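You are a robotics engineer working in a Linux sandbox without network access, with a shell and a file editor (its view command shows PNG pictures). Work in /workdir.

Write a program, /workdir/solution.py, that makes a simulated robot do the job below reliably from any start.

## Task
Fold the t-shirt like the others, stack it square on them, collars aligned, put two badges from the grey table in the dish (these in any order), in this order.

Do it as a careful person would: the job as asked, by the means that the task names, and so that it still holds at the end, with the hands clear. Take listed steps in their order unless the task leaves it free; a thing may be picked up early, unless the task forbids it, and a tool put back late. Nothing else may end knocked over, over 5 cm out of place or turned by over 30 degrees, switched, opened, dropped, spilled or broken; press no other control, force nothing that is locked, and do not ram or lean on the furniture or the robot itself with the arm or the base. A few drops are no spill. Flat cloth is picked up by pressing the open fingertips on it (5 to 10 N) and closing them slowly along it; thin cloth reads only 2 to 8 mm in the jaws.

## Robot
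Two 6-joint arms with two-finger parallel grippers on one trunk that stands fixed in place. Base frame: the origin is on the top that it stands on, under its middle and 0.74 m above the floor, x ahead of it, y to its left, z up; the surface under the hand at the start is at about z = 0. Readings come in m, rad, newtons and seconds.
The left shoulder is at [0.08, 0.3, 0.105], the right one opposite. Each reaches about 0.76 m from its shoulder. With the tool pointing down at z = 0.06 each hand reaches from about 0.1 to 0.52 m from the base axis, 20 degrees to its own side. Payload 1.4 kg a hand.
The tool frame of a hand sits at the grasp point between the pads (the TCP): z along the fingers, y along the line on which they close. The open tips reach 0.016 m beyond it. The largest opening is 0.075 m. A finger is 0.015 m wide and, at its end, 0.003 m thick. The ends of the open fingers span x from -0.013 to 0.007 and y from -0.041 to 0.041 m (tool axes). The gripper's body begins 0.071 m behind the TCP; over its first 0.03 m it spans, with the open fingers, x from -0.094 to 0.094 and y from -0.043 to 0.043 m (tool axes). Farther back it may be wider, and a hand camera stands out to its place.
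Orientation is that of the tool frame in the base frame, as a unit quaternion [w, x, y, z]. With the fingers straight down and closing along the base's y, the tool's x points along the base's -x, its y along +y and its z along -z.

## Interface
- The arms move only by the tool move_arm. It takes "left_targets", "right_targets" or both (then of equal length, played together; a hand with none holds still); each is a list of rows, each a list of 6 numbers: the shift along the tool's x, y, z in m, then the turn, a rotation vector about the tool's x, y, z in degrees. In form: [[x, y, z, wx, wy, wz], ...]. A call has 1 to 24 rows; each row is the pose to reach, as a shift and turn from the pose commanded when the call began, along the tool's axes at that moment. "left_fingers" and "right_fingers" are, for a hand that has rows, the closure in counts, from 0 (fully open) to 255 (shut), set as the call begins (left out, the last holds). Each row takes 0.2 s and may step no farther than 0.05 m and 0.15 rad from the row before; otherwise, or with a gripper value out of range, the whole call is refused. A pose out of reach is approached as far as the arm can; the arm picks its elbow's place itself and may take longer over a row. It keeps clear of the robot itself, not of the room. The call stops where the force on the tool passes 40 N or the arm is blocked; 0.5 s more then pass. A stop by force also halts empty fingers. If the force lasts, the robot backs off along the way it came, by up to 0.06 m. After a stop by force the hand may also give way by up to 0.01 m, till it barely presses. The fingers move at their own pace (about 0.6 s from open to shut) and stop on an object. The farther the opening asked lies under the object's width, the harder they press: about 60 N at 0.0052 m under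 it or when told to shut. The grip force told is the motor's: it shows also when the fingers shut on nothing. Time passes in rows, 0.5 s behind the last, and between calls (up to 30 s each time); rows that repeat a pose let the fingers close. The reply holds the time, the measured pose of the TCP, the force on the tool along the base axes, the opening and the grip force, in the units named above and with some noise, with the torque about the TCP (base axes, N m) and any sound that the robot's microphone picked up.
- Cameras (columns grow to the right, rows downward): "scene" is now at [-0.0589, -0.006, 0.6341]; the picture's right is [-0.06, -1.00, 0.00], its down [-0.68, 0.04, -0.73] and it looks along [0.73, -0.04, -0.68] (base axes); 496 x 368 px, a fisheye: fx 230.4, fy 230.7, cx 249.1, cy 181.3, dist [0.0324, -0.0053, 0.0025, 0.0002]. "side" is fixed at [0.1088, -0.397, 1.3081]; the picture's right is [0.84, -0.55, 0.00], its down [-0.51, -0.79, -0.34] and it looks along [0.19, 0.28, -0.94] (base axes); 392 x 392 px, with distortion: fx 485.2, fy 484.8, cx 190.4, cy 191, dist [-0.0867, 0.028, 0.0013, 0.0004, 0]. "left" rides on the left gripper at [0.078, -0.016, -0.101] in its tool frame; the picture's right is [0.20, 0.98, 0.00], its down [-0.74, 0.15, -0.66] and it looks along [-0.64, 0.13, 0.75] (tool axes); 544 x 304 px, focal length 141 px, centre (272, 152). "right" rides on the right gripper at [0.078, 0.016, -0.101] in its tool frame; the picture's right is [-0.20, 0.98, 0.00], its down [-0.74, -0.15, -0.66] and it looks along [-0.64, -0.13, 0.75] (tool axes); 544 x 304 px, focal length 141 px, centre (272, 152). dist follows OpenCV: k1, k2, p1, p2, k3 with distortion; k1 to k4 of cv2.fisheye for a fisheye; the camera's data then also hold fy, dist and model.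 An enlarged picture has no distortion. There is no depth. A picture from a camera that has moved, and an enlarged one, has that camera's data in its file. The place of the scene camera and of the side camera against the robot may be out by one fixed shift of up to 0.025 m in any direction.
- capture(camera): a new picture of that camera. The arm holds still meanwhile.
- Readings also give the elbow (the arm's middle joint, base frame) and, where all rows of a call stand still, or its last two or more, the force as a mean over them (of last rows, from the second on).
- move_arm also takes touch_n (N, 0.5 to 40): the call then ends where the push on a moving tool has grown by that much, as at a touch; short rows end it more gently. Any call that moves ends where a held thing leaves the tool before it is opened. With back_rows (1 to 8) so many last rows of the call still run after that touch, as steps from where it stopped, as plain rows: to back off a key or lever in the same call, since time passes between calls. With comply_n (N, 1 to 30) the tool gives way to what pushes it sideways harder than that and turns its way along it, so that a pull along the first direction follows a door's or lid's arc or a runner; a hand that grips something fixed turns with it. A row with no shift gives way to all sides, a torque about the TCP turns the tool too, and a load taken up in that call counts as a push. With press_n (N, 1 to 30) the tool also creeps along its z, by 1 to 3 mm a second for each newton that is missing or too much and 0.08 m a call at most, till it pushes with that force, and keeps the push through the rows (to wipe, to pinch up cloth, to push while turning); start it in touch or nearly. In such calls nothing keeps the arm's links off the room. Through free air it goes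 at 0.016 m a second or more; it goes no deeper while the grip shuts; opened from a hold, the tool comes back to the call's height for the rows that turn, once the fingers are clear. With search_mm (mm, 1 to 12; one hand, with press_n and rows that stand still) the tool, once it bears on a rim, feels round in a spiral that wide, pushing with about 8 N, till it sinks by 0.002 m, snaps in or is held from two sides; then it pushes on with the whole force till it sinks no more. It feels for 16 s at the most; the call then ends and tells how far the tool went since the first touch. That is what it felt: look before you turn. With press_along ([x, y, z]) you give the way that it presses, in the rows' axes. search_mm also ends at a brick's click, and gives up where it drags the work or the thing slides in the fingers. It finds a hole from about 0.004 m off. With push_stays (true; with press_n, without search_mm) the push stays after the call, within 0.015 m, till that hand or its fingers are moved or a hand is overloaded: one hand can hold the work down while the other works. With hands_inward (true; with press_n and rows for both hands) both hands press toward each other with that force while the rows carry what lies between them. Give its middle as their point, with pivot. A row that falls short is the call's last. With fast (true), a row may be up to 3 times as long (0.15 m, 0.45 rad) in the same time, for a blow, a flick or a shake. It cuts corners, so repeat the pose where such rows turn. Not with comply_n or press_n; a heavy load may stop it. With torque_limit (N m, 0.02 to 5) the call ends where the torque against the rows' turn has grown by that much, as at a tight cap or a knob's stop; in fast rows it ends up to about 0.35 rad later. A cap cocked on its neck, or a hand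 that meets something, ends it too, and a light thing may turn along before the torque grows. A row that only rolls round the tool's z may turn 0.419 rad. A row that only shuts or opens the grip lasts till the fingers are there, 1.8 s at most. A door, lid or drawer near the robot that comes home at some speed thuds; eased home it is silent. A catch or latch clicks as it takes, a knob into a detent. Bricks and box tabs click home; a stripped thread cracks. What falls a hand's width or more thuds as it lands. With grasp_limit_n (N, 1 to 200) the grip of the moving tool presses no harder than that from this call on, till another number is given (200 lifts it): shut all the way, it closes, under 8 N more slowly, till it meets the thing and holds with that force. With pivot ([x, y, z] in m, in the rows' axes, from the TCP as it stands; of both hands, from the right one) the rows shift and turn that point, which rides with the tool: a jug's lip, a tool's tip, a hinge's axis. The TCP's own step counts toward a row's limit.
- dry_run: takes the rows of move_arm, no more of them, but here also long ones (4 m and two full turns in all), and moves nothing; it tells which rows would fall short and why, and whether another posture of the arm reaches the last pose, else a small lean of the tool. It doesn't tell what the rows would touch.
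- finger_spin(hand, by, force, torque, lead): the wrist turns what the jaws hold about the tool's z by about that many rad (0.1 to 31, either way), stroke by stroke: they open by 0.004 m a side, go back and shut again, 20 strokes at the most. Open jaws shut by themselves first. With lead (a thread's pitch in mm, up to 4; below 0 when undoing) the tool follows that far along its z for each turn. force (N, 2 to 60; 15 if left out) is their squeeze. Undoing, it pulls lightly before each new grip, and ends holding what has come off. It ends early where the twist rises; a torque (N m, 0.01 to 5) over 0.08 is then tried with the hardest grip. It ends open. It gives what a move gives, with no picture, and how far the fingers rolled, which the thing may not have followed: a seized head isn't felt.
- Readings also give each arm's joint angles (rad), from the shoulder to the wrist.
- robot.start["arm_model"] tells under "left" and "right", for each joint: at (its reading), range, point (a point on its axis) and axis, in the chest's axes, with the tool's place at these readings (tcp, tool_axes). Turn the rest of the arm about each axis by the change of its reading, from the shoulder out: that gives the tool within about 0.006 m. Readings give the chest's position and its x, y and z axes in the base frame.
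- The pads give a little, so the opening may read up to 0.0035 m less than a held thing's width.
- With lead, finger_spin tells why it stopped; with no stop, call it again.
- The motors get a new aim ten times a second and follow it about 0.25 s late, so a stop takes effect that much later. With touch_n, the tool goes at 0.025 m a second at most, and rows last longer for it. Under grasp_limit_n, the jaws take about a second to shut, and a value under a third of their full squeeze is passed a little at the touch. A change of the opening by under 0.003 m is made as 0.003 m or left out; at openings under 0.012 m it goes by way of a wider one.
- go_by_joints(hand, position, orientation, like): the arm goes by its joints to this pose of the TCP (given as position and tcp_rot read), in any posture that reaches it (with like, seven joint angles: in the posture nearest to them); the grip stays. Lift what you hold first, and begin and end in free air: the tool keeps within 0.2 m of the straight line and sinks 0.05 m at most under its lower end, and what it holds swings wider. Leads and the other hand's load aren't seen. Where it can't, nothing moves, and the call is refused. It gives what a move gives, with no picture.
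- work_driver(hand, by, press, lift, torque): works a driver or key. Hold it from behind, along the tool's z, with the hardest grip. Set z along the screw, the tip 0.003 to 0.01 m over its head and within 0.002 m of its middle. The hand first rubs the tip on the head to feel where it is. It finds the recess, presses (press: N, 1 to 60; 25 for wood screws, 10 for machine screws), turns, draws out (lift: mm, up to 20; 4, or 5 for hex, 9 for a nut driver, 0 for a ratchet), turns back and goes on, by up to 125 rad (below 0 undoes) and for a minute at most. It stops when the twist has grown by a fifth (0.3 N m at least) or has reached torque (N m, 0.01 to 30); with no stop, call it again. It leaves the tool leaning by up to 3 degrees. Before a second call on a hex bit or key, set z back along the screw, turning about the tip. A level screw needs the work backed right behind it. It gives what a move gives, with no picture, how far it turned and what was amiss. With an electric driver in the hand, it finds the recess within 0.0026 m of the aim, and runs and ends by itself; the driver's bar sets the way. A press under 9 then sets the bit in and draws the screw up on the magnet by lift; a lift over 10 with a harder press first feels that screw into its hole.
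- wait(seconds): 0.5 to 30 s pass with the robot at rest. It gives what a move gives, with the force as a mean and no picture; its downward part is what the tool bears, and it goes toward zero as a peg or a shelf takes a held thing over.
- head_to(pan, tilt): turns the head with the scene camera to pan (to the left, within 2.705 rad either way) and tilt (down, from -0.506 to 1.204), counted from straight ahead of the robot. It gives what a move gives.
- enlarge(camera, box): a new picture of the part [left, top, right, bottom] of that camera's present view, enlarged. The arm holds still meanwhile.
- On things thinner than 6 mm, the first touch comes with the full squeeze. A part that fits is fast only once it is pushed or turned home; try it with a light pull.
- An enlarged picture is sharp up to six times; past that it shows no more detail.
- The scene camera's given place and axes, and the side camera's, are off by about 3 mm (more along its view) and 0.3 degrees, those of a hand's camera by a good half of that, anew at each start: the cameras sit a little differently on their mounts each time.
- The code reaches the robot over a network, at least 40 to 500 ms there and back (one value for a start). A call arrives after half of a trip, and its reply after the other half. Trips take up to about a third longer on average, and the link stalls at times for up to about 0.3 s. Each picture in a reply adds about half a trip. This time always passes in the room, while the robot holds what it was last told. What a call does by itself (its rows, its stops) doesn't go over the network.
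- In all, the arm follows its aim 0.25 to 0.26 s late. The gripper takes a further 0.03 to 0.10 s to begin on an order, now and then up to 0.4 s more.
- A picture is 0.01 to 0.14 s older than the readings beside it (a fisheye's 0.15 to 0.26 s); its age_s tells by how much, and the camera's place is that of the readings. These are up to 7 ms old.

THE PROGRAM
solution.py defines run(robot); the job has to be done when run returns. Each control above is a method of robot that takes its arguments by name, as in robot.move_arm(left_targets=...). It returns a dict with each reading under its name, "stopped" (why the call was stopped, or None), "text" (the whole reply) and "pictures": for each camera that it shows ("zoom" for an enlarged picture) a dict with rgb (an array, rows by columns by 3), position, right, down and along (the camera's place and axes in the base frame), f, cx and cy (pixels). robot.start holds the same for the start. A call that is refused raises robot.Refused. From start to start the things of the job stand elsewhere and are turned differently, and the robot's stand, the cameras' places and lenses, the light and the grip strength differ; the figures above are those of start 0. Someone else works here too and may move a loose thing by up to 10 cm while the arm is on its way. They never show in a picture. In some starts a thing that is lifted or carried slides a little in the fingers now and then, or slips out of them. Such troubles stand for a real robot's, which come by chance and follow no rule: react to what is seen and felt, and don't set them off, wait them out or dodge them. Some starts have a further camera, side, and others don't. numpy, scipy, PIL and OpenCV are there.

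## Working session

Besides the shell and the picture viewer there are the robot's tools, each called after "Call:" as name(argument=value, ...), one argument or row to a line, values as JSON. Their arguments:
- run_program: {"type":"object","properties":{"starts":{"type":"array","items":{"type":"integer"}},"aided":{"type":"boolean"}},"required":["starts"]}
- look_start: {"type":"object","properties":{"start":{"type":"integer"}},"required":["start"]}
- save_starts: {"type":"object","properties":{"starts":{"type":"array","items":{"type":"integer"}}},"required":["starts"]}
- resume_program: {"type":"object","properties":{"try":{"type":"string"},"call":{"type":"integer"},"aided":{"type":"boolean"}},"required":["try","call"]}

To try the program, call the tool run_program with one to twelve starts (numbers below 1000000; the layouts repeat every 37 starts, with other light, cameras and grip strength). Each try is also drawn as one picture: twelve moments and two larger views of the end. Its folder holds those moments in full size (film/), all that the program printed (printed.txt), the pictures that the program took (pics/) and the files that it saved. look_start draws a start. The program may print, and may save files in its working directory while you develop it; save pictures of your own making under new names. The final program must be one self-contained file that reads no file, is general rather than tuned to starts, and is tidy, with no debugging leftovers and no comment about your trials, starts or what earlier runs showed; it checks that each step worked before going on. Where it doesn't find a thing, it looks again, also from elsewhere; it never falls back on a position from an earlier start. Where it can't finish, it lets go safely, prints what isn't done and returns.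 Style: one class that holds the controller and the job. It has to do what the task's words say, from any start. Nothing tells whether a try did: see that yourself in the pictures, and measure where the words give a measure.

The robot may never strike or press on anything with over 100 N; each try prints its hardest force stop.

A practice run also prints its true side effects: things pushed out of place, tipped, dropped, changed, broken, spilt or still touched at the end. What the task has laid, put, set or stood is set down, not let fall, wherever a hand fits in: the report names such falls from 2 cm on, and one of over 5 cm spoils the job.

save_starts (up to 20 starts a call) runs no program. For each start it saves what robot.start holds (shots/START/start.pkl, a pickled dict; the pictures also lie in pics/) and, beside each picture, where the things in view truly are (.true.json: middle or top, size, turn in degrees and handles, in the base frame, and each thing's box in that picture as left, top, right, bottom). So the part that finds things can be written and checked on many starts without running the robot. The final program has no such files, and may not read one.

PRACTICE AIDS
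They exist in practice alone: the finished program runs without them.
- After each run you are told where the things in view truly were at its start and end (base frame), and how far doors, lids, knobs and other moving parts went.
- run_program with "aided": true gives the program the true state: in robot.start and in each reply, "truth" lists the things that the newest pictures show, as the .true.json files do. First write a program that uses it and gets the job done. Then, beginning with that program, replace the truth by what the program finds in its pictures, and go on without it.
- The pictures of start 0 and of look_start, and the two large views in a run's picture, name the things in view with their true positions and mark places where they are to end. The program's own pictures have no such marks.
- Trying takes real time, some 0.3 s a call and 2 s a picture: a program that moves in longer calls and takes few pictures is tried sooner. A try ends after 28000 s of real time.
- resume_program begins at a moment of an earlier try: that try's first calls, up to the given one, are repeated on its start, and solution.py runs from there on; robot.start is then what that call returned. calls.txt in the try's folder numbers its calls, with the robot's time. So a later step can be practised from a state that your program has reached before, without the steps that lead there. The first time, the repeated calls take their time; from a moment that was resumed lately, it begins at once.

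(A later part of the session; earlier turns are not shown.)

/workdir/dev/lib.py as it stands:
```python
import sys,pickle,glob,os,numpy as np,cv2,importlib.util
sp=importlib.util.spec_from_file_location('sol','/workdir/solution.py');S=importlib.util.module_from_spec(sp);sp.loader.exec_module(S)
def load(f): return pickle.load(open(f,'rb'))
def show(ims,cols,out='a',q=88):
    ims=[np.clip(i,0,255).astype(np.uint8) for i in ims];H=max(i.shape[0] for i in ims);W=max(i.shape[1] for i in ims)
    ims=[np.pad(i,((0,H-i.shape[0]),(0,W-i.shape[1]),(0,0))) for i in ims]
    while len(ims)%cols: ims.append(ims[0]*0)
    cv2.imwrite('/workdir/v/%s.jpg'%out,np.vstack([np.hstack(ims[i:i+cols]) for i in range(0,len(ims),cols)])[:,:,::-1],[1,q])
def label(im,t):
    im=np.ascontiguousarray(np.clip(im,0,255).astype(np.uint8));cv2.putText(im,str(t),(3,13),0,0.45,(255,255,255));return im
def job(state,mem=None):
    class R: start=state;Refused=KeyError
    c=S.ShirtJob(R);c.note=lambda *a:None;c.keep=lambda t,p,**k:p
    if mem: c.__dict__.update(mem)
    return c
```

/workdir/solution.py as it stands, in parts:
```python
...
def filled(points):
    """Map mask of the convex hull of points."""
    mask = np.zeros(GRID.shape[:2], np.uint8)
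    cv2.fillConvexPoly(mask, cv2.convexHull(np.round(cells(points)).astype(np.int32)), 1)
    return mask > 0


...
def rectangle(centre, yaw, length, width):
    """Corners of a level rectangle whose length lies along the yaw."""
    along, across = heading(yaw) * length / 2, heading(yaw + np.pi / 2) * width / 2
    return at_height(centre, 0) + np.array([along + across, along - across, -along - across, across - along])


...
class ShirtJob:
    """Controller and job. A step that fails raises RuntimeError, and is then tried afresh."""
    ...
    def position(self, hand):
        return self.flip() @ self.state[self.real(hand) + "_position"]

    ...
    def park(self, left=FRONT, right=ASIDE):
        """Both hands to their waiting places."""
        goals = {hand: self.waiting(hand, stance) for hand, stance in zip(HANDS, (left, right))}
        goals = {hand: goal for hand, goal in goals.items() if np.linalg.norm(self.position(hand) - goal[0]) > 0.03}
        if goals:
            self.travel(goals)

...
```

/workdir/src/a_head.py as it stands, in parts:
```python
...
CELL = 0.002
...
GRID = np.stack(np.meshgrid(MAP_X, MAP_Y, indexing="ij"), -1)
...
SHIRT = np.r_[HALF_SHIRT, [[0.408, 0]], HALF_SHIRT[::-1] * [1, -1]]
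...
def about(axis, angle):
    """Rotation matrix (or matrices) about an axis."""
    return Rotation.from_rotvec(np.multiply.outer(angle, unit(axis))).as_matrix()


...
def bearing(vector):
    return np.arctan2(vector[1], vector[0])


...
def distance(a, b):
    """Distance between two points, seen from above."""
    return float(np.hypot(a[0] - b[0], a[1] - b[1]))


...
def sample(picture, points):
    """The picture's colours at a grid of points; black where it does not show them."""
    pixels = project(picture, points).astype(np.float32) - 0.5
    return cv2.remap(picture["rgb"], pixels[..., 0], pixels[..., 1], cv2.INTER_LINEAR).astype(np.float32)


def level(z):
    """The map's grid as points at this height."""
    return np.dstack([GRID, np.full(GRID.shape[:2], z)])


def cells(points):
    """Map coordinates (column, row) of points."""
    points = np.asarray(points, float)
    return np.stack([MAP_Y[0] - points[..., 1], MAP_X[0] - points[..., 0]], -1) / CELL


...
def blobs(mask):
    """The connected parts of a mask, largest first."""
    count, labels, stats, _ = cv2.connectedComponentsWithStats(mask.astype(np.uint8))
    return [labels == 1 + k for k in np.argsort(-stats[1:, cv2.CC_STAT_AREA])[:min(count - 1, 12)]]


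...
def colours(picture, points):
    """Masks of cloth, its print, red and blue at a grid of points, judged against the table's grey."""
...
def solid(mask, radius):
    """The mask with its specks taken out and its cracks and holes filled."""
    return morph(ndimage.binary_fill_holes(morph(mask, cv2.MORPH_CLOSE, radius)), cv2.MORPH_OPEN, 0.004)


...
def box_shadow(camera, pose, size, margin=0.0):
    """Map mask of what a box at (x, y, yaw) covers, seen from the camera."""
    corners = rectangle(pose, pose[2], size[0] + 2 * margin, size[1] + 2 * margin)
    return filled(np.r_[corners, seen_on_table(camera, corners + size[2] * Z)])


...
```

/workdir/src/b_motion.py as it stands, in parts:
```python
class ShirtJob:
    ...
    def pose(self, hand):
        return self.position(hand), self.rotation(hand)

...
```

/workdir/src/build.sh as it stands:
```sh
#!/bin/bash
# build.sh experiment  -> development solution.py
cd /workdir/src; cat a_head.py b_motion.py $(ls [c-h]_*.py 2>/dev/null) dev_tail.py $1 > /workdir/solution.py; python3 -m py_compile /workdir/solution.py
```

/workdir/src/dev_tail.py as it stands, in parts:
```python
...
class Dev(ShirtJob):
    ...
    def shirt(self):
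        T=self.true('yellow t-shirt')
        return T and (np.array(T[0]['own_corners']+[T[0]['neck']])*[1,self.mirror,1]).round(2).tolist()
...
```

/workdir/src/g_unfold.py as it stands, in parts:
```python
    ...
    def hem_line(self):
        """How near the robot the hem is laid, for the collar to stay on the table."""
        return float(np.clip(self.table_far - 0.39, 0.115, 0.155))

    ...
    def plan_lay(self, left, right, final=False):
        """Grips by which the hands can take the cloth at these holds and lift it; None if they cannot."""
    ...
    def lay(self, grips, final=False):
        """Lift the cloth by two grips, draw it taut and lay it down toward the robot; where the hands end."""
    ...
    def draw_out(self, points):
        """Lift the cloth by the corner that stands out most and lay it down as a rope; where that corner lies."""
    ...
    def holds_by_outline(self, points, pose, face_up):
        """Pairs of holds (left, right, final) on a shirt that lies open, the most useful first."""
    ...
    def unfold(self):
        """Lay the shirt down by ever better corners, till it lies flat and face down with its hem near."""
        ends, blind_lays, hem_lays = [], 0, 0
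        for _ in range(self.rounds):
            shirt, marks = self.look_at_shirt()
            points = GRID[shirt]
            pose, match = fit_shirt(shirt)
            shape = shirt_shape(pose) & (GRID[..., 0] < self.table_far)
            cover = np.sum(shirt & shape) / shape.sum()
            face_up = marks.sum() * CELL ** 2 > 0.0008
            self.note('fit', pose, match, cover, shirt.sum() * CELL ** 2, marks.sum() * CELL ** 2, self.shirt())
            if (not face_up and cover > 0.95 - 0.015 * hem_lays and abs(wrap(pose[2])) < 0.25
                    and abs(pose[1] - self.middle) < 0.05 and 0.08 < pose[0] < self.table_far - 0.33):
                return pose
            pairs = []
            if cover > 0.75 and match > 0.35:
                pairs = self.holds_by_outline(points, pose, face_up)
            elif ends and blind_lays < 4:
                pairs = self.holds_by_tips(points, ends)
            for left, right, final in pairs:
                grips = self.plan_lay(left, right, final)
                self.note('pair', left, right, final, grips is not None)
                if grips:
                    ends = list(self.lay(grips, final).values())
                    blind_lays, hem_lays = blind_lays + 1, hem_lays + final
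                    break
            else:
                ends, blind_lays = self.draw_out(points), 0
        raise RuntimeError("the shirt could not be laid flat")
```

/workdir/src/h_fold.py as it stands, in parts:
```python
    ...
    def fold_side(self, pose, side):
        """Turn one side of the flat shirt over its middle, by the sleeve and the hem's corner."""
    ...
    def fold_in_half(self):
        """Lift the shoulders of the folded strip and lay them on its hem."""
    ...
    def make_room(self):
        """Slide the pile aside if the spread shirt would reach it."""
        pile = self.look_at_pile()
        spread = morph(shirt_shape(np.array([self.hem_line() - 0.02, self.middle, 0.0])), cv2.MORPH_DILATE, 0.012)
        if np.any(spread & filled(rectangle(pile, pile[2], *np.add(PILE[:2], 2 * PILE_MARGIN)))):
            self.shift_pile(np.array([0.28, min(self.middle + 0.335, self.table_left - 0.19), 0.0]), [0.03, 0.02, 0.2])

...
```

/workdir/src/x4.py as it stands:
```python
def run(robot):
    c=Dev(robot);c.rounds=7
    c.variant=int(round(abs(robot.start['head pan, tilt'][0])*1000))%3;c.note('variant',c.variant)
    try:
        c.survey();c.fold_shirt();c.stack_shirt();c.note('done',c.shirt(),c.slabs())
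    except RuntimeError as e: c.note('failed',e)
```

```bash
cd /workdir/src; head -4 b_motion.py; cat >> a_head.py <<'E'


def in_frame(pose, points):
    """Points of the table, told in the frame of a pose (x, y, yaw)."""
    return (np.asarray(points)[..., :2] - pose[:2]) @ about(Z, pose[2])[:2, :2]


def on_table(pose, points):
    """Points that are told in the frame of a pose (x, y, yaw), on the table."""
    return np.asarray(points, float) @ about(Z, -pose[2])[:2, :2] + pose[:2]


def shirt_shape(pose):
    """Map mask of a flat shirt."""
    mask = np.zeros(GRID.shape[:2], np.uint8)
    return cv2.fillPoly(mask, [np.round(cells(on_table(pose, SHIRT))).astype(np.int32)], 1) > 0


def fit_shirt(mask):
    """The pose (hem's middle, yaw to the collar) of the flat shirt that explains a mask best."""
    step, reach, pivot = 3, 52, np.array([0.22, 0.0])
    inside = mask.astype(np.uint8)
    depth = CELL * (cv2.distanceTransform(inside, cv2.DIST_L2, 5) - cv2.distanceTransform(1 - inside, cv2.DIST_L2, 5))
    area, rim = (np.pad(layer[::step, ::step].astype(np.float32), reach)
                 for layer in (mask / mask[::step, ::step].sum(), np.exp(-(depth / 0.01) ** 2)))
    best = (-np.inf, None)
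    for yaw in np.arange(-np.pi, np.pi, np.pi / 45):
        corners = on_table(np.array([0, 0, yaw]), SHIRT - pivot)
        polygon = [np.round(reach - corners[:, ::-1] / (step * CELL)).astype(np.int32)]
        body, edge = np.zeros((2, 2 * reach + 1, 2 * reach + 1), np.float32)
        cv2.fillPoly(body, polygon, 1)
        cv2.polylines(edge, polygon, True, 1)
        scores = 2 * cv2.matchTemplate(area, body, cv2.TM_CCORR) + cv2.matchTemplate(rim, edge / edge.sum(), cv2.TM_CCORR)
        if scores.max() > best[0]:
            middle = GRID[::step, ::step][np.unravel_index(np.argmax(scores), scores.shape)]
            best = scores.max(), np.r_[on_table(np.r_[middle, yaw], -pivot), yaw]
    outline = np.concatenate([np.linspace(start, end, int(distance(start, end) / 0.01), endpoint=False)
                              for start, end in zip(SHIRT, np.roll(SHIRT, -1, 0))])

    def misfit(pose):
        return ndimage.map_coordinates(depth, cells(on_table(pose, outline)).T[::-1], order=1, mode="nearest")

    fit = optimize.least_squares(misfit, best[1], loss="cauchy", f_scale=0.005, x_scale=[1, 1, 5], max_nfev=20)
    return fit.x, float(np.mean(np.abs(fit.fun) < 0.01))


def corner_near(points, spot, outward, radius=0.05):
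    """Of the points round a spot, the one that lies farthest in a direction; None if there are none."""
    near = points[np.linalg.norm(points - spot[:2], axis=1) < radius]
    return near[np.argmax(near @ outward[:2])] if len(near) else None


def hold_at(points, corner):
    """Where to pinch a corner of cloth: (x, y, direction in which the fingers close)."""
    spot = points[np.linalg.norm(points - corner, axis=1) < 0.036].mean(0)
    return np.r_[spot, bearing(corner - spot) + np.pi / 2]
E
./build.sh x4.py; cd ../dev; python3 t_plan3.py; cat > t_fit.py <<'E'
from lib import *
import time
ims=[]
for f in ['runs/025_start34/k05_o.pkl','runs/025_start34/k06_side.pkl','runs/009_start34/k03_free.pkl']:
    pic,st=load('/workdir/'+f)[:2];pic=dict(pic)
    for k in ('position','right','down','along'): pic[k]=np.array(pic[k])
    pic['position']=pic['position']-[0.012,0.004,0]
    pts=S.level(0.003);im=S.sample(pic,pts);m=S.colours(pic,pts)
    c=S.blobs(S.solid(m['cloth']&~S.box_shadow(pic['position'],np.array([0.264,0.234,0]),S.PILE,0.011),0.004))[0]
    t=time.time();pose,q=S.fit_shirt(c);sh=S.shirt_shape(pose);print(pose,q,(sh&c).sum()/sh.sum(),c.sum()*4e-6,sh.sum()*4e-6,(m['print']&c).sum()*4e-6,time.time()-t)
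    im=np.ascontiguousarray(im.astype(np.uint8));cv2.polylines(im,[S.cells(S.on_table(pose,S.SHIRT)).astype(np.int32)],True,(255,0,0))
    ims.append(im[30:330,280:640])
show(ims,3)
E
python3 t_fit.py
```

```text
class ShirtJob:
    """Controller and job. A step that fails raises RuntimeError, and is then tried afresh."""

2 [ 0.38  0.15 -0.19] 0.485 overlap cm2 258
      | s2:0.12/0.1 s1:0.12/0.1 ov0 | s3:0.10/-0.2 s1:0.08/0.1 ov31
      | s1:0.18/0.1 ov0 | s2:0.10/0.5 s3:0.14/-0.3 s1:0.06/-0.2 ov41
6 [0.32 0.26 0.42] 0.535 overlap cm2 2
      | s2:0.04/-0.3 s1:0.04/-0.1 ov0 | s3:0.10/-0.2 s1:0.10/0.1 ov21
      | s3:0.10/-0.3 s1:0.16/-0.1 ov0 | s3:0.06/0.0 ov32
9 [ 0.4   0.27 -0.56] 0.485 overlap cm2 52
      | s2:0.12/0.6 ov0 | s3:0.10/0.0 s1:0.06/-0.0 ov38
      | s2:0.04/0.3 s1:0.04/0.3 ov0 | s2:0.10/0.7 s3:0.16/-0.8 s1:0.06/0.1 ov44
12 [0.31 0.26 0.28] 0.485 overlap cm2 4
      | s1:0.04/-0.3 ov0 | s2:0.02/0.1 s3:0.12/-0.1 s1:0.08/-0.1 ov33
      | s3:0.06/-0.0 s1:0.12/-0.2 ov0 | s2:0.10/0.7 s3:0.14/-0.7 s1:0.04/0.0 ov44
18 [ 0.29  0.32 -0.37] 0.685 overlap cm2 0
19 [ 0.33  0.22 -0.31] 0.535 overlap cm2 51
      | s2:0.06/0.2 s1:0.06/0.1 ov0 | s3:0.10/0.1 s1:0.08/-0.1 ov23
      | s1:0.10/0.3 ov0 | s3:0.04/0.0 ov15
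20 [0.29 0.21 0.  ] 0.485 overlap cm2 75
      | s1:0.08/0.0 ov1 | s2:0.02/0.0 s3:0.10/0.1 s1:0.10/-0.1 s3:0.04/0.0 ov45
      | s3:0.06/-0.2 s1:0.18/0.1 ov0 | s2:0.10/0.5 s3:0.14/-0.4 s1:0.06/-0.0 ov57
25 [0.27 0.36 2.93] 0.685 overlap cm2 0
27 [0.28 0.16 0.56] 0.485 overlap cm2 156
      | s1:0.12/-0.6 ov0 | s3:0.12/0.1 s1:0.10/-0.1 ov31
      | s0:0.08/-0.1 s1:0.14/-0.4 ov0 | s2:0.10/0.7 s3:0.12/-0.6 ov45
29 [ 0.28  0.27 -0.51] 0.585 overlap cm2 6
      | s3:0.06/0.1 s1:0.08/0.4 ov1 | s1:0.10/-0.1 s3:0.12/0.1 ov27
      | s1:0.14/0.7 s3:0.06/-0.2 ov0 | s3:0.06/0.0 ov27
33 [0.3  0.25 0.45] 0.51 overlap cm2 4
      | s1:0.06/-0.4 ov0 | s3:0.12/-0.1 s1:0.10/0.0 ov23
      | s3:0.10/-0.3 s1:0.16/-0.1 ov0 | s2:0.04/0.1 s3:0.06/-0.1 ov27
34 [0.26 0.23 0.  ] 0.435 overlap cm2 4
      | ov4 | s3:0.06/0.2 s0:0.10/0.2 s3:0.04/-0.3 ov137
      | s3:0.14/-0.4 s1:0.24/0.4 ov0 | FAILov0
[ 0.14603988 -0.05026743  0.03875714] 0.7483870967741936 0.9212301423418958 0.133904 0.145284 0.004364 0.19040656089782715
[ 0.1328913  -0.05222833 -0.00999143] 0.5548387096774193 0.7197413674508185 0.104948 0.14537999999999998 0.001952 0.1882021427154541
[ 0.55299371 -0.16774305 -3.12114719] 0.5290322580645161 0.719443679427155 0.10575599999999999 0.14523999999999998 1.6e-05 0.1908740997314453
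```

View /workdir/v/a.jpg

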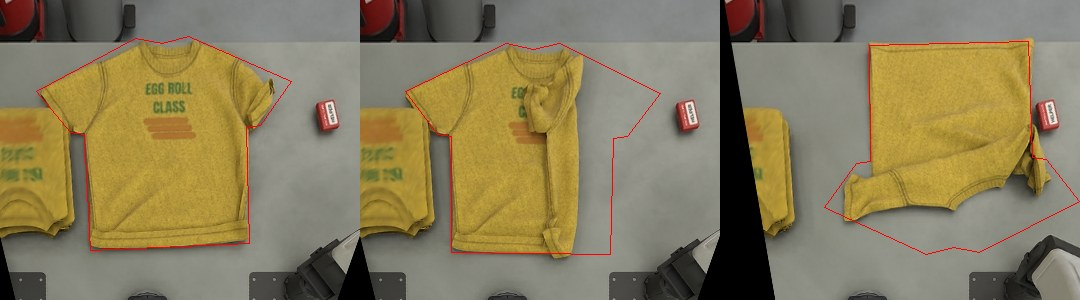

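```bash
cd /workdir/src; sed -i 's/cover > 0.95 - 0.015 \* hem_lays/cover > 0.91 - 0.015 * hem_lays/; s/if cover > 0.75 and match > 0.35:/if cover > 0.68 and match > 0.4:/' g_unfold.py; sed -i 's/if np.any(spread & filled(rectangle(pile, pile\[2\], \*np.add(PILE\[:2\], 2 \* PILE_MARGIN)))):/if np.sum(spread \& filled(rectangle(pile, pile[2], *np.add(PILE[:2], 2 * PILE_MARGIN)))) * CELL ** 2 > 0.001:/' h_fold.py; grep -n "np.sum(spread" h_fold.py; ./build.sh x4.py; python3 -m pyflakes ../solution.py 2>/dev/null | head; cat > ../dev/fake.py <<'E'
# kinematic stand-in for the robot, to catch plain coding errors offline
from lib import *
from scipy.spatial.transform import Rotation as Rot
class Fake:
    Refused=KeyError
    def __init__(s,start):
        s.start=dict(start);s.st={k:v for k,v in start.items() if k.startswith(('left_','right_'))};s.st.update(time_s=0,text='',stopped=None);s.n=0
    def move_arm(s,**a):
        for h in S.HANDS:
            if h+'_targets' in a:
                rows=np.array(a[h+'_targets']);assert 1<=len(rows)<=24
                k=3 if a.get('fast') else 1
                prev=np.zeros(6)
                for r in rows:
                    assert np.linalg.norm(r[:3]-prev[:3])<=0.05*k+1e-6,(r,prev)
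                    assert (Rot.from_rotvec(r[3:],degrees=True)*Rot.from_rotvec(prev[3:],degrees=True).inv()).magnitude()<=0.15*k+1e-6
                    prev=r
                w,x,y,z=s.st[h+'_tcp_rot'];R=Rot.from_quat([x,y,z,w])
                s.st[h+'_position']=(np.array(s.st[h+'_position'])+R.apply(r[:3])).tolist()
                x,y,z,w=(R*Rot.from_rotvec(r[3:],degrees=True)).as_quat();s.st[h+'_tcp_rot']=[w,x,y,z]
                if h+'_fingers' in a: s.st[h+'_finger_gap']=max(0.003,0.075*(1-a[h+'_fingers']/255))
                n=len(rows)
        s.st['time_s']+=0.2*n+0.5
        return dict(s.st)
    def dry_run(s,**a):
        for v in a.values(): assert len(v)<=24
        return {'text':'ok'}
E
cat > ../dev/t_flow.py <<'E'
from fake import *
np.set_printoptions(precision=3,suppress=True,linewidth=200)
st=load('/workdir/shots/34/start.pkl')
for far in (0.55,0.5):
  r=Fake(st);c=S.ShirtJob(r);c.note=lambda *a:print(' ',*a);c.keep=lambda t,p:p;c.info=lambda h:c.position(h);c.shirt=lambda:'';c.state['text']=''
  c.table_far=far;c.table_left=0.685;c.table_right=-0.51;c.middle=-0.02;c.pile=np.array([0.35,0.5,0]);c.variant=0
  c.sag=lambda:0.0
  c.park()
  m=S.filled(S.rectangle([0.35,0.15],0.3,0.2,0.15));print(c.draw_out(S.GRID[m]));c.park()
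  for pose,fu in (([0.32,0.11,-1.57],True),([0.32,0.11,-1.57],False),([0.53,0,3.1],True),([0.14,0,0],True),([0.14,0,0],False)):
    pose=np.array(pose,float);m=S.shirt_shape(pose);out=[]
    for l,rr,f in c.holds_by_outline(S.GRID[m],pose,fu):
        g=c.plan_lay(l,rr,f);out.append(g is not None)
    print(pose,fu,out)
  l,rr,f=c.holds_by_outline(S.GRID[m],pose,False)[0];print(c.lay(c.plan_lay(l,rr,f),f));c.park()
  pose=np.array([c.hem_line()-0.01,c.middle,0]);m=S.shirt_shape(pose);c.see_shirt=lambda z:(m,m)
  c.fold_side(pose,-1);c.fold_side(pose,1);m=S.filled(S.rectangle([pose[0]+0.2,c.middle],0,0.4,0.18));c.fold_in_half();print(c.state['time_s'])
E
cd ../dev; python3 t_flow.py
```

```text
65:        if np.sum(spread & filled(rectangle(pile, pile[2], *np.add(PILE[:2], 2 * PILE_MARGIN)))) * CELL ** 2 > 0.001:
  pinch [0.286 0.066 0.024]
[array([ 0.26, -0.27,  0.  ])]
[ 0.32  0.11 -1.57] True [True, True, True, True, False, False]
[ 0.32  0.11 -1.57] False [True, False, True, True, False, False]
[0.53 0.   3.1 ] True [True, True, False, True, True, False]
[0.14 0.   0.  ] True [False, False, True, True, True, True]
[0.14 0.   0.  ] False [True, True, True, True, True, True]
  pinch [0.154 0.142 0.024] [ 0.154 -0.14   0.024]
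  sag 0.2820000000000003 0.0 0.2700000000000003 
  laid [0.155 0.121 0.04 ] [ 0.155 -0.161  0.04 ]
{'left': array([0.155, 0.121, 0.   ]), 'right': array([ 0.155, -0.161,  0.   ])}
  side -1 ('right', 'left') [[0.316 0.236]
 [0.023 0.146]]
  pinch [ 0.461 -0.256  0.024] [ 0.168 -0.166  0.024]
  side 1 ('left', 'right') [[0.316 0.236]
 [0.023 0.146]]
  pinch [0.461 0.216 0.024] [0.168 0.126 0.024]
  strip [ 0.345 -0.02   0.   ] -0.009999999999999676 0.39978007016598277 0.18197097931994027 [[-0.091, 0.088], [-0.091, 0.089], [-0.09, 0.09], [-0.089, 0.091], [-0.088, 0.091]]
  pinch [0.528 0.052 0.026] [ 0.526 -0.095  0.026]
  hem -0.1978911347321615
81.10000000000002
  pinch [0.286 0.066 0.024]
[array([ 0.26, -0.27,  0.  ])]
[ 0.32  0.11 -1.57] True [True, True, True, True, False, False]
[ 0.32  0.11 -1.57] False [True, False, True, True, False, False]
[0.53 0.   3.1 ] True [True, True, True, True, True, True]
[0.14 0.   0.  ] True [False, False, True, True, True, True]
[0.14 0.   0.  ] False [True, True, True, True, True, True]
  pinch [0.154 0.142 0.024] [ 0.154 -0.14   0.024]
  sag 0.2820000000000003 0.0 0.2700000000000003 
  laid [0.115 0.121 0.04 ] [ 0.115 -0.161  0.04 ]
{'left': array([0.115, 0.121, 0.   ]), 'right': array([ 0.115, -0.161,  0.   ])}
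  side -1 ('right', 'left') [[0.315 0.236]
 [0.021 0.146]]
  pinch [ 0.42  -0.256  0.024] [ 0.126 -0.166  0.024]
  side 1 ('left', 'right') [[0.315 0.236]
 [0.021 0.146]]
  pinch [0.42  0.216 0.024] [0.126 0.126 0.024]
  strip [ 0.305 -0.02   0.   ] -0.009999999999999676 0.40378354221528273 0.18197830164671644 [[-0.091, 0.088], [-0.091, 0.089], [-0.09, 0.09], [-0.089, 0.091], [-0.088, 0.091]]
  pinch [0.483 0.052 0.026] [ 0.481 -0.095  0.026]
  hem -0.19987193538465675
81.10000000000004
```

Call:
run_program(
  starts=[0,13,22,23,7,30,2,9,20,34,21,25],
  aided=true,
)

```text
start 0: the program ran to its end; ended at 20 s after 17 calls; force stops 0; side effects: none; picture: runs/040_start0/film.png
truly, at the start (base frame, m): yellow t-shirt middle [0.4, 0.068, 0.022], its own corners (two of the hem, then the upper outer ends) [[0.444, 0.102, 0.003], [0.397, 0.061, 0.002], [0.353, 0.12, 0.001], [0.47, -0.034, 0.002]], the middle of its top edge [0.363, 0.023, 0.002], 22% lying open; badge middle [0.407, -0.086, 0.008], turned -54.0 degrees; badge dish top [0.437, -0.217, 0.004], turned -8.0 degrees; badge middle [0.422, -0.382, 0.008], turned -63.0 degrees; dish middle [0.437, -0.217, 0.015], turned -8.0 degrees; folded yellow t-shirt middle [0.349, 0.475, 0.052], turned 111.0 degrees; folded yellow t-shirt middle [0.345, 0.471, 0.031], turned 112.0 degrees; folded yellow t-shirt middle [0.348, 0.476, 0.01], turned 109.0 degrees
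truly, at the end (base frame, m): yellow t-shirt middle [0.4, 0.068, 0.022], its own corners (two of the hem, then the upper outer ends) [[0.444, 0.102, 0.003], [0.397, 0.061, 0.002], [0.353, 0.12, 0.001], [0.47, -0.034, 0.002]], the middle of its top edge [0.363, 0.023, 0.002], 22% lying open; badge middle [0.407, -0.086, 0.008], turned -54.0 degrees; badge dish top [0.437, -0.217, 0.004], turned -8.0 degrees; badge middle [0.422, -0.382, 0.008], turned -63.0 degrees; dish middle [0.437, -0.217, 0.015], turned -8.0 degrees

start 13: the program ran to its end; ended at 105 s after 77 calls; force stops 0; side effects: badge dish was pushed out of place; picture: runs/040_start13/film.png
truly, at the start (base frame, m): yellow t-shirt middle [0.327, 0.248, 0.022], its own corners (two of the hem, then the upper outer ends) [[0.378, 0.27, 0.003], [0.322, 0.243, 0.002], [0.296, 0.311, 0.001], [0.367, 0.132, 0.002]], the middle of its top edge [0.28, 0.215, 0.002], 22% lying open; badge middle [0.489, -0.145, 0.008], turned -15.0 degrees; badge dish top [0.331, 0.026, 0.004], turned -179.0 degrees; badge middle [0.461, 0.058, 0.008], turned 19.0 degrees; dish middle [0.331, 0.026, 0.015], turned -179.0 degrees; folded yellow t-shirt middle [0.37, 0.605, 0.031], turned 93.0 degrees; folded yellow t-shirt middle [0.377, 0.612, 0.052], turned 92.0 degrees; folded yellow t-shirt middle [0.376, 0.613, 0.01], turned 90.0 degrees
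truly, at the end (base frame, m): yellow t-shirt middle [0.331, 0.25, 0.021], its own corners (two of the hem, then the upper outer ends) [[0.381, 0.273, 0.002], [0.323, 0.243, 0.002], [0.296, 0.311, 0.001], [0.384, 0.144, 0.002]], the middle of its top edge [0.282, 0.215, 0.002], 22% lying open; badge middle [0.46, -0.278, 0.008], turned -1.0 degrees; badge dish top [0.274, -0.311, 0.004], turned 179.0 degrees; badge middle [0.372, -0.242, 0.008], turned -1.0 degrees; dish middle [0.274, -0.311, 0.015], turned 179.0 degrees; folded yellow t-shirt middle [0.377, 0.612, 0.052], turned 92.0 degrees; folded yellow t-shirt middle [0.37, 0.605, 0.031], turned 93.0 degrees; folded yellow t-shirt middle [0.376, 0.613, 0.01], turned 90.0 degrees

start 22: the program ran to its end; ended at 226 s after 131 calls; force stops 0; side effects: badge dish was pushed out of place; class shirt is still touched; picture: runs/040_start22/film.png
truly, at the start (base frame, m): yellow t-shirt middle [0.265, 0.252, 0.022], its own corners (two of the hem, then the upper outer ends) [[0.319, 0.267, 0.003], [0.26, 0.247, 0.002], [0.242, 0.319, 0.001], [0.29, 0.132, 0.002]], the middle of its top edge [0.214, 0.225, 0.002], 22% lying open; badge middle [0.395, -0.319, 0.008], turned 12.0 degrees; badge dish top [0.232, 0.015, 0.004], turned -76.0 degrees; badge middle [0.222, -0.165, 0.008], turned 137.0 degrees; dish middle [0.232, 0.015, 0.015], turned -76.0 degrees; folded yellow t-shirt middle [0.228, 0.61, 0.052], turned 63.0 degrees; folded yellow t-shirt middle [0.223, 0.604, 0.031], turned 64.0 degrees; folded yellow t-shirt middle [0.231, 0.607, 0.01], turned 61.0 degrees
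truly, at the end (base frame, m): yellow t-shirt middle [0.296, 0.059, 0.008], its own corners (two of the hem, then the upper outer ends) [[0.387, -0.111, 0.002], [0.548, 0.123, 0.003], [0.306, 0.21, 0.001], [0.13, -0.114, 0.025]], the middle of its top edge [0.275, 0.094, 0.006], 70% lying open; badge middle [0.477, -0.278, 0.008], turned -178.0 degrees; badge dish top [0.279, -0.312, 0.004], turned -88.0 degrees; badge middle [0.395, -0.319, 0.008], turned 12.0 degrees; dish middle [0.279, -0.312, 0.015], turned -88.0 degrees

start 23: the program ran to its end; ended at 262 s after 176 calls; force stops 0; side effects: badge dish was pushed out of place; picture: runs/040_start23/film.png
truly, at the start (base frame, m): yellow t-shirt middle [0.364, 0.117, 0.022], its own corners (two of the hem, then the upper outer ends) [[0.419, 0.117, 0.003], [0.358, 0.113, 0.002], [0.359, 0.187, 0.001], [0.356, -0.006, 0.002]], the middle of its top edge [0.307, 0.104, 0.002], 22% lying open; badge middle [0.412, -0.217, 0.008], turned -53.0 degrees; badge dish top [0.212, -0.242, 0.004], turned 65.0 degrees; badge middle [0.424, -0.029, 0.008], turned -94.0 degrees; dish middle [0.212, -0.242, 0.015], turned 65.0 degrees; folded yellow t-shirt middle [0.331, 0.506, 0.052], turned 83.0 degrees; folded yellow t-shirt middle [0.325, 0.506, 0.031], turned 85.0 degrees; folded yellow t-shirt middle [0.332, 0.513, 0.01], turned 82.0 degrees
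truly, at the end (base frame, m): yellow t-shirt middle [0.322, -0.042, 0.008], its own corners (two of the hem, then the upper outer ends) [[0.424, -0.084, 0.002], [0.229, -0.257, 0.007], [0.501, -0.177, 0.003], [0.22, 0.189, 0.001]], the middle of its top edge [0.435, 0.077, 0.002], 61% lying open; badge middle [0.409, -0.35, 0.008], turned 1.0 degrees; badge dish top [0.251, -0.387, 0.004], turned 91.0 degrees; badge middle [0.498, -0.388, 0.008], turned -178.0 degrees; dish middle [0.251, -0.387, 0.015], turned 91.0 degrees; folded yellow t-shirt middle [0.325, 0.506, 0.031], turned 85.0 degrees; folded yellow t-shirt middle [0.331, 0.506, 0.052], turned 83.0 degrees; folded yellow t-shirt middle [0.332, 0.513, 0.01], turned 82.0 degrees

start 7: the program ran to its end; ended at 334 s after 179 calls; force stops 0; side effects: badge dish was pushed out of place; picture: runs/040_start7/film.png
truly, at the start (base frame, m): yellow t-shirt middle [0.349, 0.276, 0.022], its own corners (two of the hem, then the upper outer ends) [[0.401, 0.298, 0.003], [0.345, 0.271, 0.002], [0.318, 0.339, 0.001], [0.391, 0.16, 0.002]], the middle of its top edge [0.303, 0.242, 0.002], 22% lying open; badge middle [0.093, -0.151, 0.008], turned -71.0 degrees; badge dish top [0.396, -0.051, 0.004], turned 149.0 degrees; badge middle [0.303, -0.264, 0.008], turned 81.0 degrees; folded yellow t-shirt middle [0.337, 0.521, 0.052], turned 113.0 degrees; folded yellow t-shirt middle [0.334, 0.518, 0.031], turned 114.0 degrees; folded yellow t-shirt middle [0.336, 0.524, 0.01], turned 111.0 degrees; dish middle [0.396, -0.051, 0.015], turned 149.0 degrees
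truly, at the end (base frame, m): yellow t-shirt middle [0.246, 0.071, 0.019], its own corners (two of the hem, then the upper outer ends) [[0.201, -0.024, 0.007], [0.13, -0.042, 0.009], [0.191, 0.139, 0.023], [0.307, 0.075, 0.001]], the middle of its top edge [0.374, 0.165, 0.002], 30% lying open; badge middle [0.391, -0.283, 0.008], turned -180.0 degrees; badge dish top [0.271, -0.311, 0.004], turned -177.0 degrees; badge middle [0.473, -0.321, 0.008], turned 1.0 degrees; dish middle [0.271, -0.311, 0.015], turned -177.0 degrees; folded yellow t-shirt middle [0.334, 0.518, 0.031], turned 114.0 degrees; folded yellow t-shirt middle [0.337, 0.521, 0.052], turned 113.0 degrees; folded yellow t-shirt middle [0.336, 0.524, 0.01], turned 111.0 degrees

start 30: the program ran to its end; ended at 283 s after 163 calls; force stops 0; side effects: none; picture: runs/040_start30/film.png
truly, at the start (base frame, m): yellow t-shirt middle [0.256, 0.242, 0.022], its own corners (two of the hem, then the upper outer ends) [[0.31, 0.256, 0.003], [0.251, 0.237, 0.002], [0.235, 0.309, 0.001], [0.278, 0.121, 0.002]], the middle of its top edge [0.205, 0.216, 0.002], 22% lying open; badge middle [0.171, -0.006, 0.008], turned -156.0 degrees; badge dish top [0.26, -0.275, 0.004], turned 85.0 degrees; badge middle [0.127, -0.132, 0.008], turned -142.0 degrees; dish middle [0.26, -0.275, 0.015], turned 85.0 degrees; folded yellow t-shirt middle [0.355, 0.616, 0.052], turned 60.0 degrees; folded yellow t-shirt middle [0.35, 0.61, 0.031], turned 61.0 degrees; folded yellow t-shirt middle [0.358, 0.613, 0.01], turned 59.0 degrees
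truly, at the end (base frame, m): yellow t-shirt middle [0.306, 0.033, 0.007], its own corners (two of the hem, then the upper outer ends) [[0.176, -0.155, 0.002], [0.408, -0.017, 0.006], [0.264, 0.28, 0.024], [0.486, -0.085, 0.004]], the middle of its top edge [0.412, 0.167, 0.004], 60% lying open; badge middle [0.386, -0.283, 0.008], turned -178.0 degrees; badge dish top [0.277, -0.317, 0.004], turned 92.0 degrees; badge middle [0.484, -0.284, 0.008], turned -179.0 degrees; dish middle [0.277, -0.317, 0.015], turned 92.0 degrees; folded yellow t-shirt middle [0.35, 0.61, 0.031], turned 61.0 degrees; folded yellow t-shirt middle [0.355, 0.616, 0.052], turned 60.0 degrees; folded yellow t-shirt middle [0.358, 0.613, 0.01], turned 59.0 degrees

start 2: the program ran to its end; ended at 248 s after 136 calls; force stops 0; side effects: shirt pile was pushed out of place; picture: runs/040_start2/film.png
truly, at the start (base frame, m): yellow t-shirt middle [0.424, -0.139, 0.022], its own corners (two of the hem, then the upper outer ends) [[0.479, -0.13, 0.003], [0.419, -0.143, 0.002], [0.409, -0.07, 0.001], [0.436, -0.261, 0.002]], the middle of its top edge [0.371, -0.16, 0.002], 22% lying open; badge middle [0.214, -0.575, 0.008], turned -122.0 degrees; badge dish top [0.007, -0.527, 0.004], turned 41.0 degrees; badge middle [0.539, -0.418, 0.008], turned 176.0 degrees; folded yellow t-shirt middle [0.382, 0.147, 0.052], turned 79.0 degrees; folded yellow t-shirt middle [0.376, 0.15, 0.031], turned 80.0 degrees; dish middle [0.007, -0.527, 0.015], turned 41.0 degrees; folded yellow t-shirt middle [0.383, 0.154, 0.01], turned 78.0 degrees
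truly, at the end (base frame, m): yellow t-shirt middle [0.238, -0.053, 0.01], its own corners (two of the hem, then the upper outer ends) [[0.438, -0.018, 0.012], [0.216, 0.136, 0.005], [0.157, 0.134, 0.021], [0.263, -0.284, 0.005]], the middle of its top edge [0.191, -0.104, 0.015], 51% lying open; badge middle [0.214, -0.575, 0.008], turned -122.0 degrees; badge dish top [0.007, -0.527, 0.004], turned 41.0 degrees; badge middle [0.539, -0.418, 0.008], turned 176.0 degrees; folded yellow t-shirt middle [0.288, 0.269, 0.052], turned 87.0 degrees; folded yellow t-shirt middle [0.281, 0.267, 0.031], turned 88.0 degrees; folded yellow t-shirt middle [0.286, 0.267, 0.01], turned 88.0 degrees; dish middle [0.007, -0.527, 0.015], turned 41.0 degrees

start 9: the program ran to its end; ended at 240 s after 141 calls; force stops 0; side effects: shirt pile was pushed out of place; picture: runs/040_start9/film.png
truly, at the start (base frame, m): yellow t-shirt middle [0.399, -0.103, 0.022], its own corners (two of the hem, then the upper outer ends) [[0.452, -0.084, 0.003], [0.395, -0.108, 0.002], [0.372, -0.038, 0.001], [0.432, -0.221, 0.002]], the middle of its top edge [0.35, -0.133, 0.002], 22% lying open; badge middle [0.154, -0.676, 0.008], turned 17.0 degrees; badge dish top [0.039, -0.483, 0.004], turned 168.0 degrees; badge middle [0.428, -0.451, 0.008], turned -17.0 degrees; folded yellow t-shirt middle [0.4, 0.265, 0.052], turned 58.0 degrees; folded yellow t-shirt middle [0.395, 0.26, 0.031], turned 59.0 degrees; folded yellow t-shirt middle [0.403, 0.262, 0.01], turned 57.0 degrees; dish middle [0.039, -0.483, 0.015], turned 168.0 degrees
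truly, at the end (base frame, m): yellow t-shirt middle [0.292, -0.029, 0.009], its own corners (two of the hem, then the upper outer ends) [[0.314, -0.101, 0.004], [0.246, -0.267, 0.008], [0.516, -0.101, 0.001], [0.189, 0.145, 0.012]], the middle of its top edge [0.376, 0.125, 0.002], 65% lying open; badge middle [0.154, -0.676, 0.008], turned 17.0 degrees; badge dish top [0.039, -0.483, 0.004], turned 168.0 degrees; badge middle [0.428, -0.451, 0.008], turned -17.0 degrees; folded yellow t-shirt middle [0.279, 0.296, 0.052], turned 86.0 degrees; folded yellow t-shirt middle [0.273, 0.294, 0.031], turned 87.0 degrees; folded yellow t-shirt middle [0.276, 0.295, 0.01], turned 84.0 degrees; dish middle [0.039, -0.483, 0.015], turned 168.0 degrees

start 20: the program ran to its end; ended at 256 s after 143 calls; force stops 0; side effects: shirt pile was pushed out of place; picture: runs/040_start20/film.png
truly, at the start (base frame, m): yellow t-shirt middle [0.289, -0.139, 0.022], its own corners (two of the hem, then the upper outer ends) [[0.34, -0.116, 0.003], [0.285, -0.145, 0.002], [0.257, -0.077, 0.001], [0.332, -0.254, 0.002]], the middle of its top edge [0.243, -0.174, 0.002], 22% lying open; badge middle [0.285, -0.534, 0.008], turned -165.0 degrees; badge dish top [0.104, -0.546, 0.004], turned -5.0 degrees; badge middle [0.455, -0.304, 0.008], turned -90.0 degrees; dish middle [0.104, -0.546, 0.015], turned -5.0 degrees; folded yellow t-shirt middle [0.292, 0.211, 0.052], turned 90.0 degrees; folded yellow t-shirt middle [0.284, 0.205, 0.031], turned 92.0 degrees; folded yellow t-shirt middle [0.292, 0.213, 0.01], turned 89.0 degrees; fire extinguisher middle [0.751, 0.409, 0.07], turned 0.0 degrees
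truly, at the end (base frame, m): yellow t-shirt middle [0.293, -0.069, 0.007], its own corners (two of the hem, then the upper outer ends) [[0.153, 0.114, 0.002], [0.315, -0.02, 0.006], [0.235, -0.323, 0.014], [0.45, 0.09, 0.003]], the middle of its top edge [0.433, -0.17, 0.002], 66% lying open; badge middle [0.441, -0.382, 0.008], turned 177.0 degrees; badge dish top [0.104, -0.546, 0.004], turned -5.0 degrees; badge middle [0.285, -0.534, 0.008], turned -165.0 degrees; folded yellow t-shirt middle [0.296, 0.287, 0.052], turned 83.0 degrees; folded yellow t-shirt middle [0.29, 0.289, 0.031], turned 84.0 degrees; folded yellow t-shirt middle [0.295, 0.289, 0.01], turned 82.0 degrees; dish middle [0.104, -0.546, 0.015], turned -5.0 degrees

start 34: the program ran to its end; ended at 171 s after 120 calls; force stops 0; side effects: none; picture: runs/040_start34/film.png
truly, at the start (base frame, m): yellow t-shirt middle [0.311, -0.186, 0.022], its own corners (two of the hem, then the upper outer ends) [[0.364, -0.17, 0.003], [0.306, -0.191, 0.002], [0.287, -0.12, 0.001], [0.338, -0.306, 0.002]], the middle of its top edge [0.26, -0.214, 0.002], 22% lying open; badge middle [0.397, -0.503, 0.008], turned 148.0 degrees; badge dish top [0.072, -0.529, 0.004], turned 22.0 degrees; badge middle [0.393, -0.348, 0.008], turned 13.0 degrees; dish middle [0.072, -0.529, 0.015], turned 22.0 degrees; folded yellow t-shirt middle [0.264, 0.234, 0.052], turned 90.0 degrees; folded yellow t-shirt middle [0.256, 0.229, 0.031], turned 91.0 degrees; folded yellow t-shirt middle [0.264, 0.237, 0.01], turned 89.0 degrees; fire extinguisher middle [0.801, 0.359, 0.07], turned 0.0 degrees
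truly, at the end (base frame, m): yellow t-shirt middle [0.287, -0.142, 0.009], its own corners (two of the hem, then the upper outer ends) [[0.376, -0.082, 0.014], [0.154, 0.085, 0.003], [0.425, -0.011, 0.001], [0.228, -0.352, 0.006]], the middle of its top edge [0.41, -0.222, 0.005], 56% lying open; badge middle [0.397, -0.503, 0.008], turned 148.0 degrees; badge dish top [0.072, -0.529, 0.004], turned 22.0 degrees; badge middle [0.393, -0.348, 0.008], turned 13.0 degrees; folded yellow t-shirt middle [0.265, 0.235, 0.052], turned 90.0 degrees; folded yellow t-shirt middle [0.256, 0.229, 0.031], turned 91.0 degrees; folded yellow t-shirt middle [0.264, 0.237, 0.01], turned 89.0 degrees; dish middle [0.072, -0.529, 0.015], turned 22.0 degrees

start 21: the program ran to its end; ended at 291 s after 165 calls; force stops 0; side effects: badge dish was pushed out of place; picture: runs/040_start21/film.png
truly, at the start (base frame, m): yellow t-shirt middle [0.235, -0.192, 0.022], its own corners (two of the hem, then the upper outer ends) [[0.188, -0.221, 0.003], [0.238, -0.186, 0.002], [0.275, -0.249, 0.001], [0.177, -0.083, 0.002]], the middle of its top edge [0.276, -0.151, 0.002], 22% lying open; badge middle [0.112, 0.069, 0.008], turned 140.0 degrees; badge dish top [0.434, 0.166, 0.004], turned 101.0 degrees; badge middle [0.278, 0.271, 0.008], turned 132.0 degrees; dish middle [0.434, 0.166, 0.015], turned 101.0 degrees; folded yellow t-shirt middle [0.175, -0.559, 0.052], turned -71.0 degrees; folded yellow t-shirt middle [0.179, -0.554, 0.031], turned -70.0 degrees; folded yellow t-shirt middle [0.176, -0.559, 0.01], turned -72.0 degrees
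truly, at the end (base frame, m): yellow t-shirt middle [0.317, -0.083, 0.008], its own corners (two of the hem, then the upper outer ends) [[0.534, -0.219, 0.007], [0.489, 0.078, 0.002], [0.179, 0.139, 0.001], [0.241, -0.256, 0.001]], the middle of its top edge [0.284, -0.073, 0.002], 69% lying open; badge middle [0.385, 0.279, 0.008], turned 179.0 degrees; badge dish top [0.28, 0.317, 0.004], turned 88.0 degrees; badge middle [0.477, 0.28, 0.008], turned 178.0 degrees; dish middle [0.28, 0.317, 0.015], turned 88.0 degrees; folded yellow t-shirt middle [0.179, -0.554, 0.031], turned -70.0 degrees; folded yellow t-shirt middle [0.175, -0.559, 0.052], turned -71.0 degrees; folded yellow t-shirt middle [0.176, -0.559, 0.01], turned -72.0 degrees

start 25: the program ran to its end; ended at 326 s after 167 calls; force stops 0; side effects: badge dish was pushed out of place; picture: runs/040_start25/film.png
truly, at the start (base frame, m): yellow t-shirt middle [0.214, -0.187, 0.022], its own corners (two of the hem, then the upper outer ends) [[0.158, -0.194, 0.003], [0.219, -0.183, 0.002], [0.226, -0.256, 0.001], [0.206, -0.064, 0.002]], the middle of its top edge [0.268, -0.168, 0.002], 22% lying open; badge middle [0.338, 0.254, 0.008], turned -133.0 degrees; badge dish top [0.53, 0.221, 0.004], turned 99.0 degrees; badge middle [0.114, 0.078, 0.008], turned 153.0 degrees; folded yellow t-shirt middle [0.274, -0.363, 0.052], turned -78.0 degrees; folded yellow t-shirt middle [0.279, -0.352, 0.031], turned -77.0 degrees; folded yellow t-shirt middle [0.276, -0.359, 0.01], turned -80.0 degrees; dish middle [0.53, 0.221, 0.015], turned 99.0 degrees
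truly, at the end (base frame, m): yellow t-shirt middle [0.305, 0.022, 0.008], its own corners (two of the hem, then the upper outer ends) [[0.228, -0.236, 0.027], [0.427, -0.028, 0.008], [0.266, 0.247, 0.019], [0.482, -0.087, 0.006]], the middle of its top edge [0.382, 0.156, 0.002], 56% lying open; badge middle [0.365, 0.351, 0.008], turned 173.0 degrees; badge dish top [0.252, 0.383, 0.004], turned 86.0 degrees; badge middle [0.462, 0.351, 0.008], turned 175.0 degrees; dish middle [0.252, 0.383, 0.015], turned 86.0 degrees; folded yellow t-shirt middle [0.274, -0.363, 0.052], turned -78.0 degrees; folded yellow t-shirt middle [0.279, -0.352, 0.031], turned -77.0 degrees; folded yellow t-shirt middle [0.276, -0.359, 0.01], turned -80.0 degrees
```

```bash
cd /workdir; ls -d runs/04*; for d in runs/040*; do echo "$d $(head -1 $d/log.txt | cut -c18-) | $(tail -1 $d/log.txt | cut -c1-150)"; done
```

```text
runs/040_start0
runs/040_start13
runs/040_start2
runs/040_start20
runs/040_start21
runs/040_start22
runs/040_start23
runs/040_start25
runs/040_start30
runs/040_start34
runs/040_start7
runs/040_start9
runs/040_start0  variant 2 | [   20|   19| 17] failed the pile was not seen clearly
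runs/040_start13  variant 1 | [  105|  218| 77] failed the cloth slipped out of the fingers
runs/040_start2  variant 2 | [  248| 1531|136] failed the shirt could not be laid flat
runs/040_start20  variant 1 | [  256| 1447|143] failed the shirt could not be laid flat
runs/040_start21  variant 2 | [  291| 1472|165] failed the shirt could not be laid flat
runs/040_start22  variant 0 | [  226| 1086|131] failed the fingers caught no cloth
runs/040_start23  variant 2 | [  262| 1401|176] failed the shirt could not be laid flat
runs/040_start25  variant 2 | [  325| 1541|167] failed the shirt could not be laid flat
runs/040_start30  variant 0 | [  282| 1389|163] failed the shirt could not be laid flat
runs/040_start34  variant 2 | [  171| 1076|120] failed the shirt could not be laid flat
runs/040_start7  variant 2 | [  334| 1652|179] failed the shirt could not be laid flat
runs/040_start9  variant 2 | [  240| 1458|141] failed the shirt could not be laid flat
```

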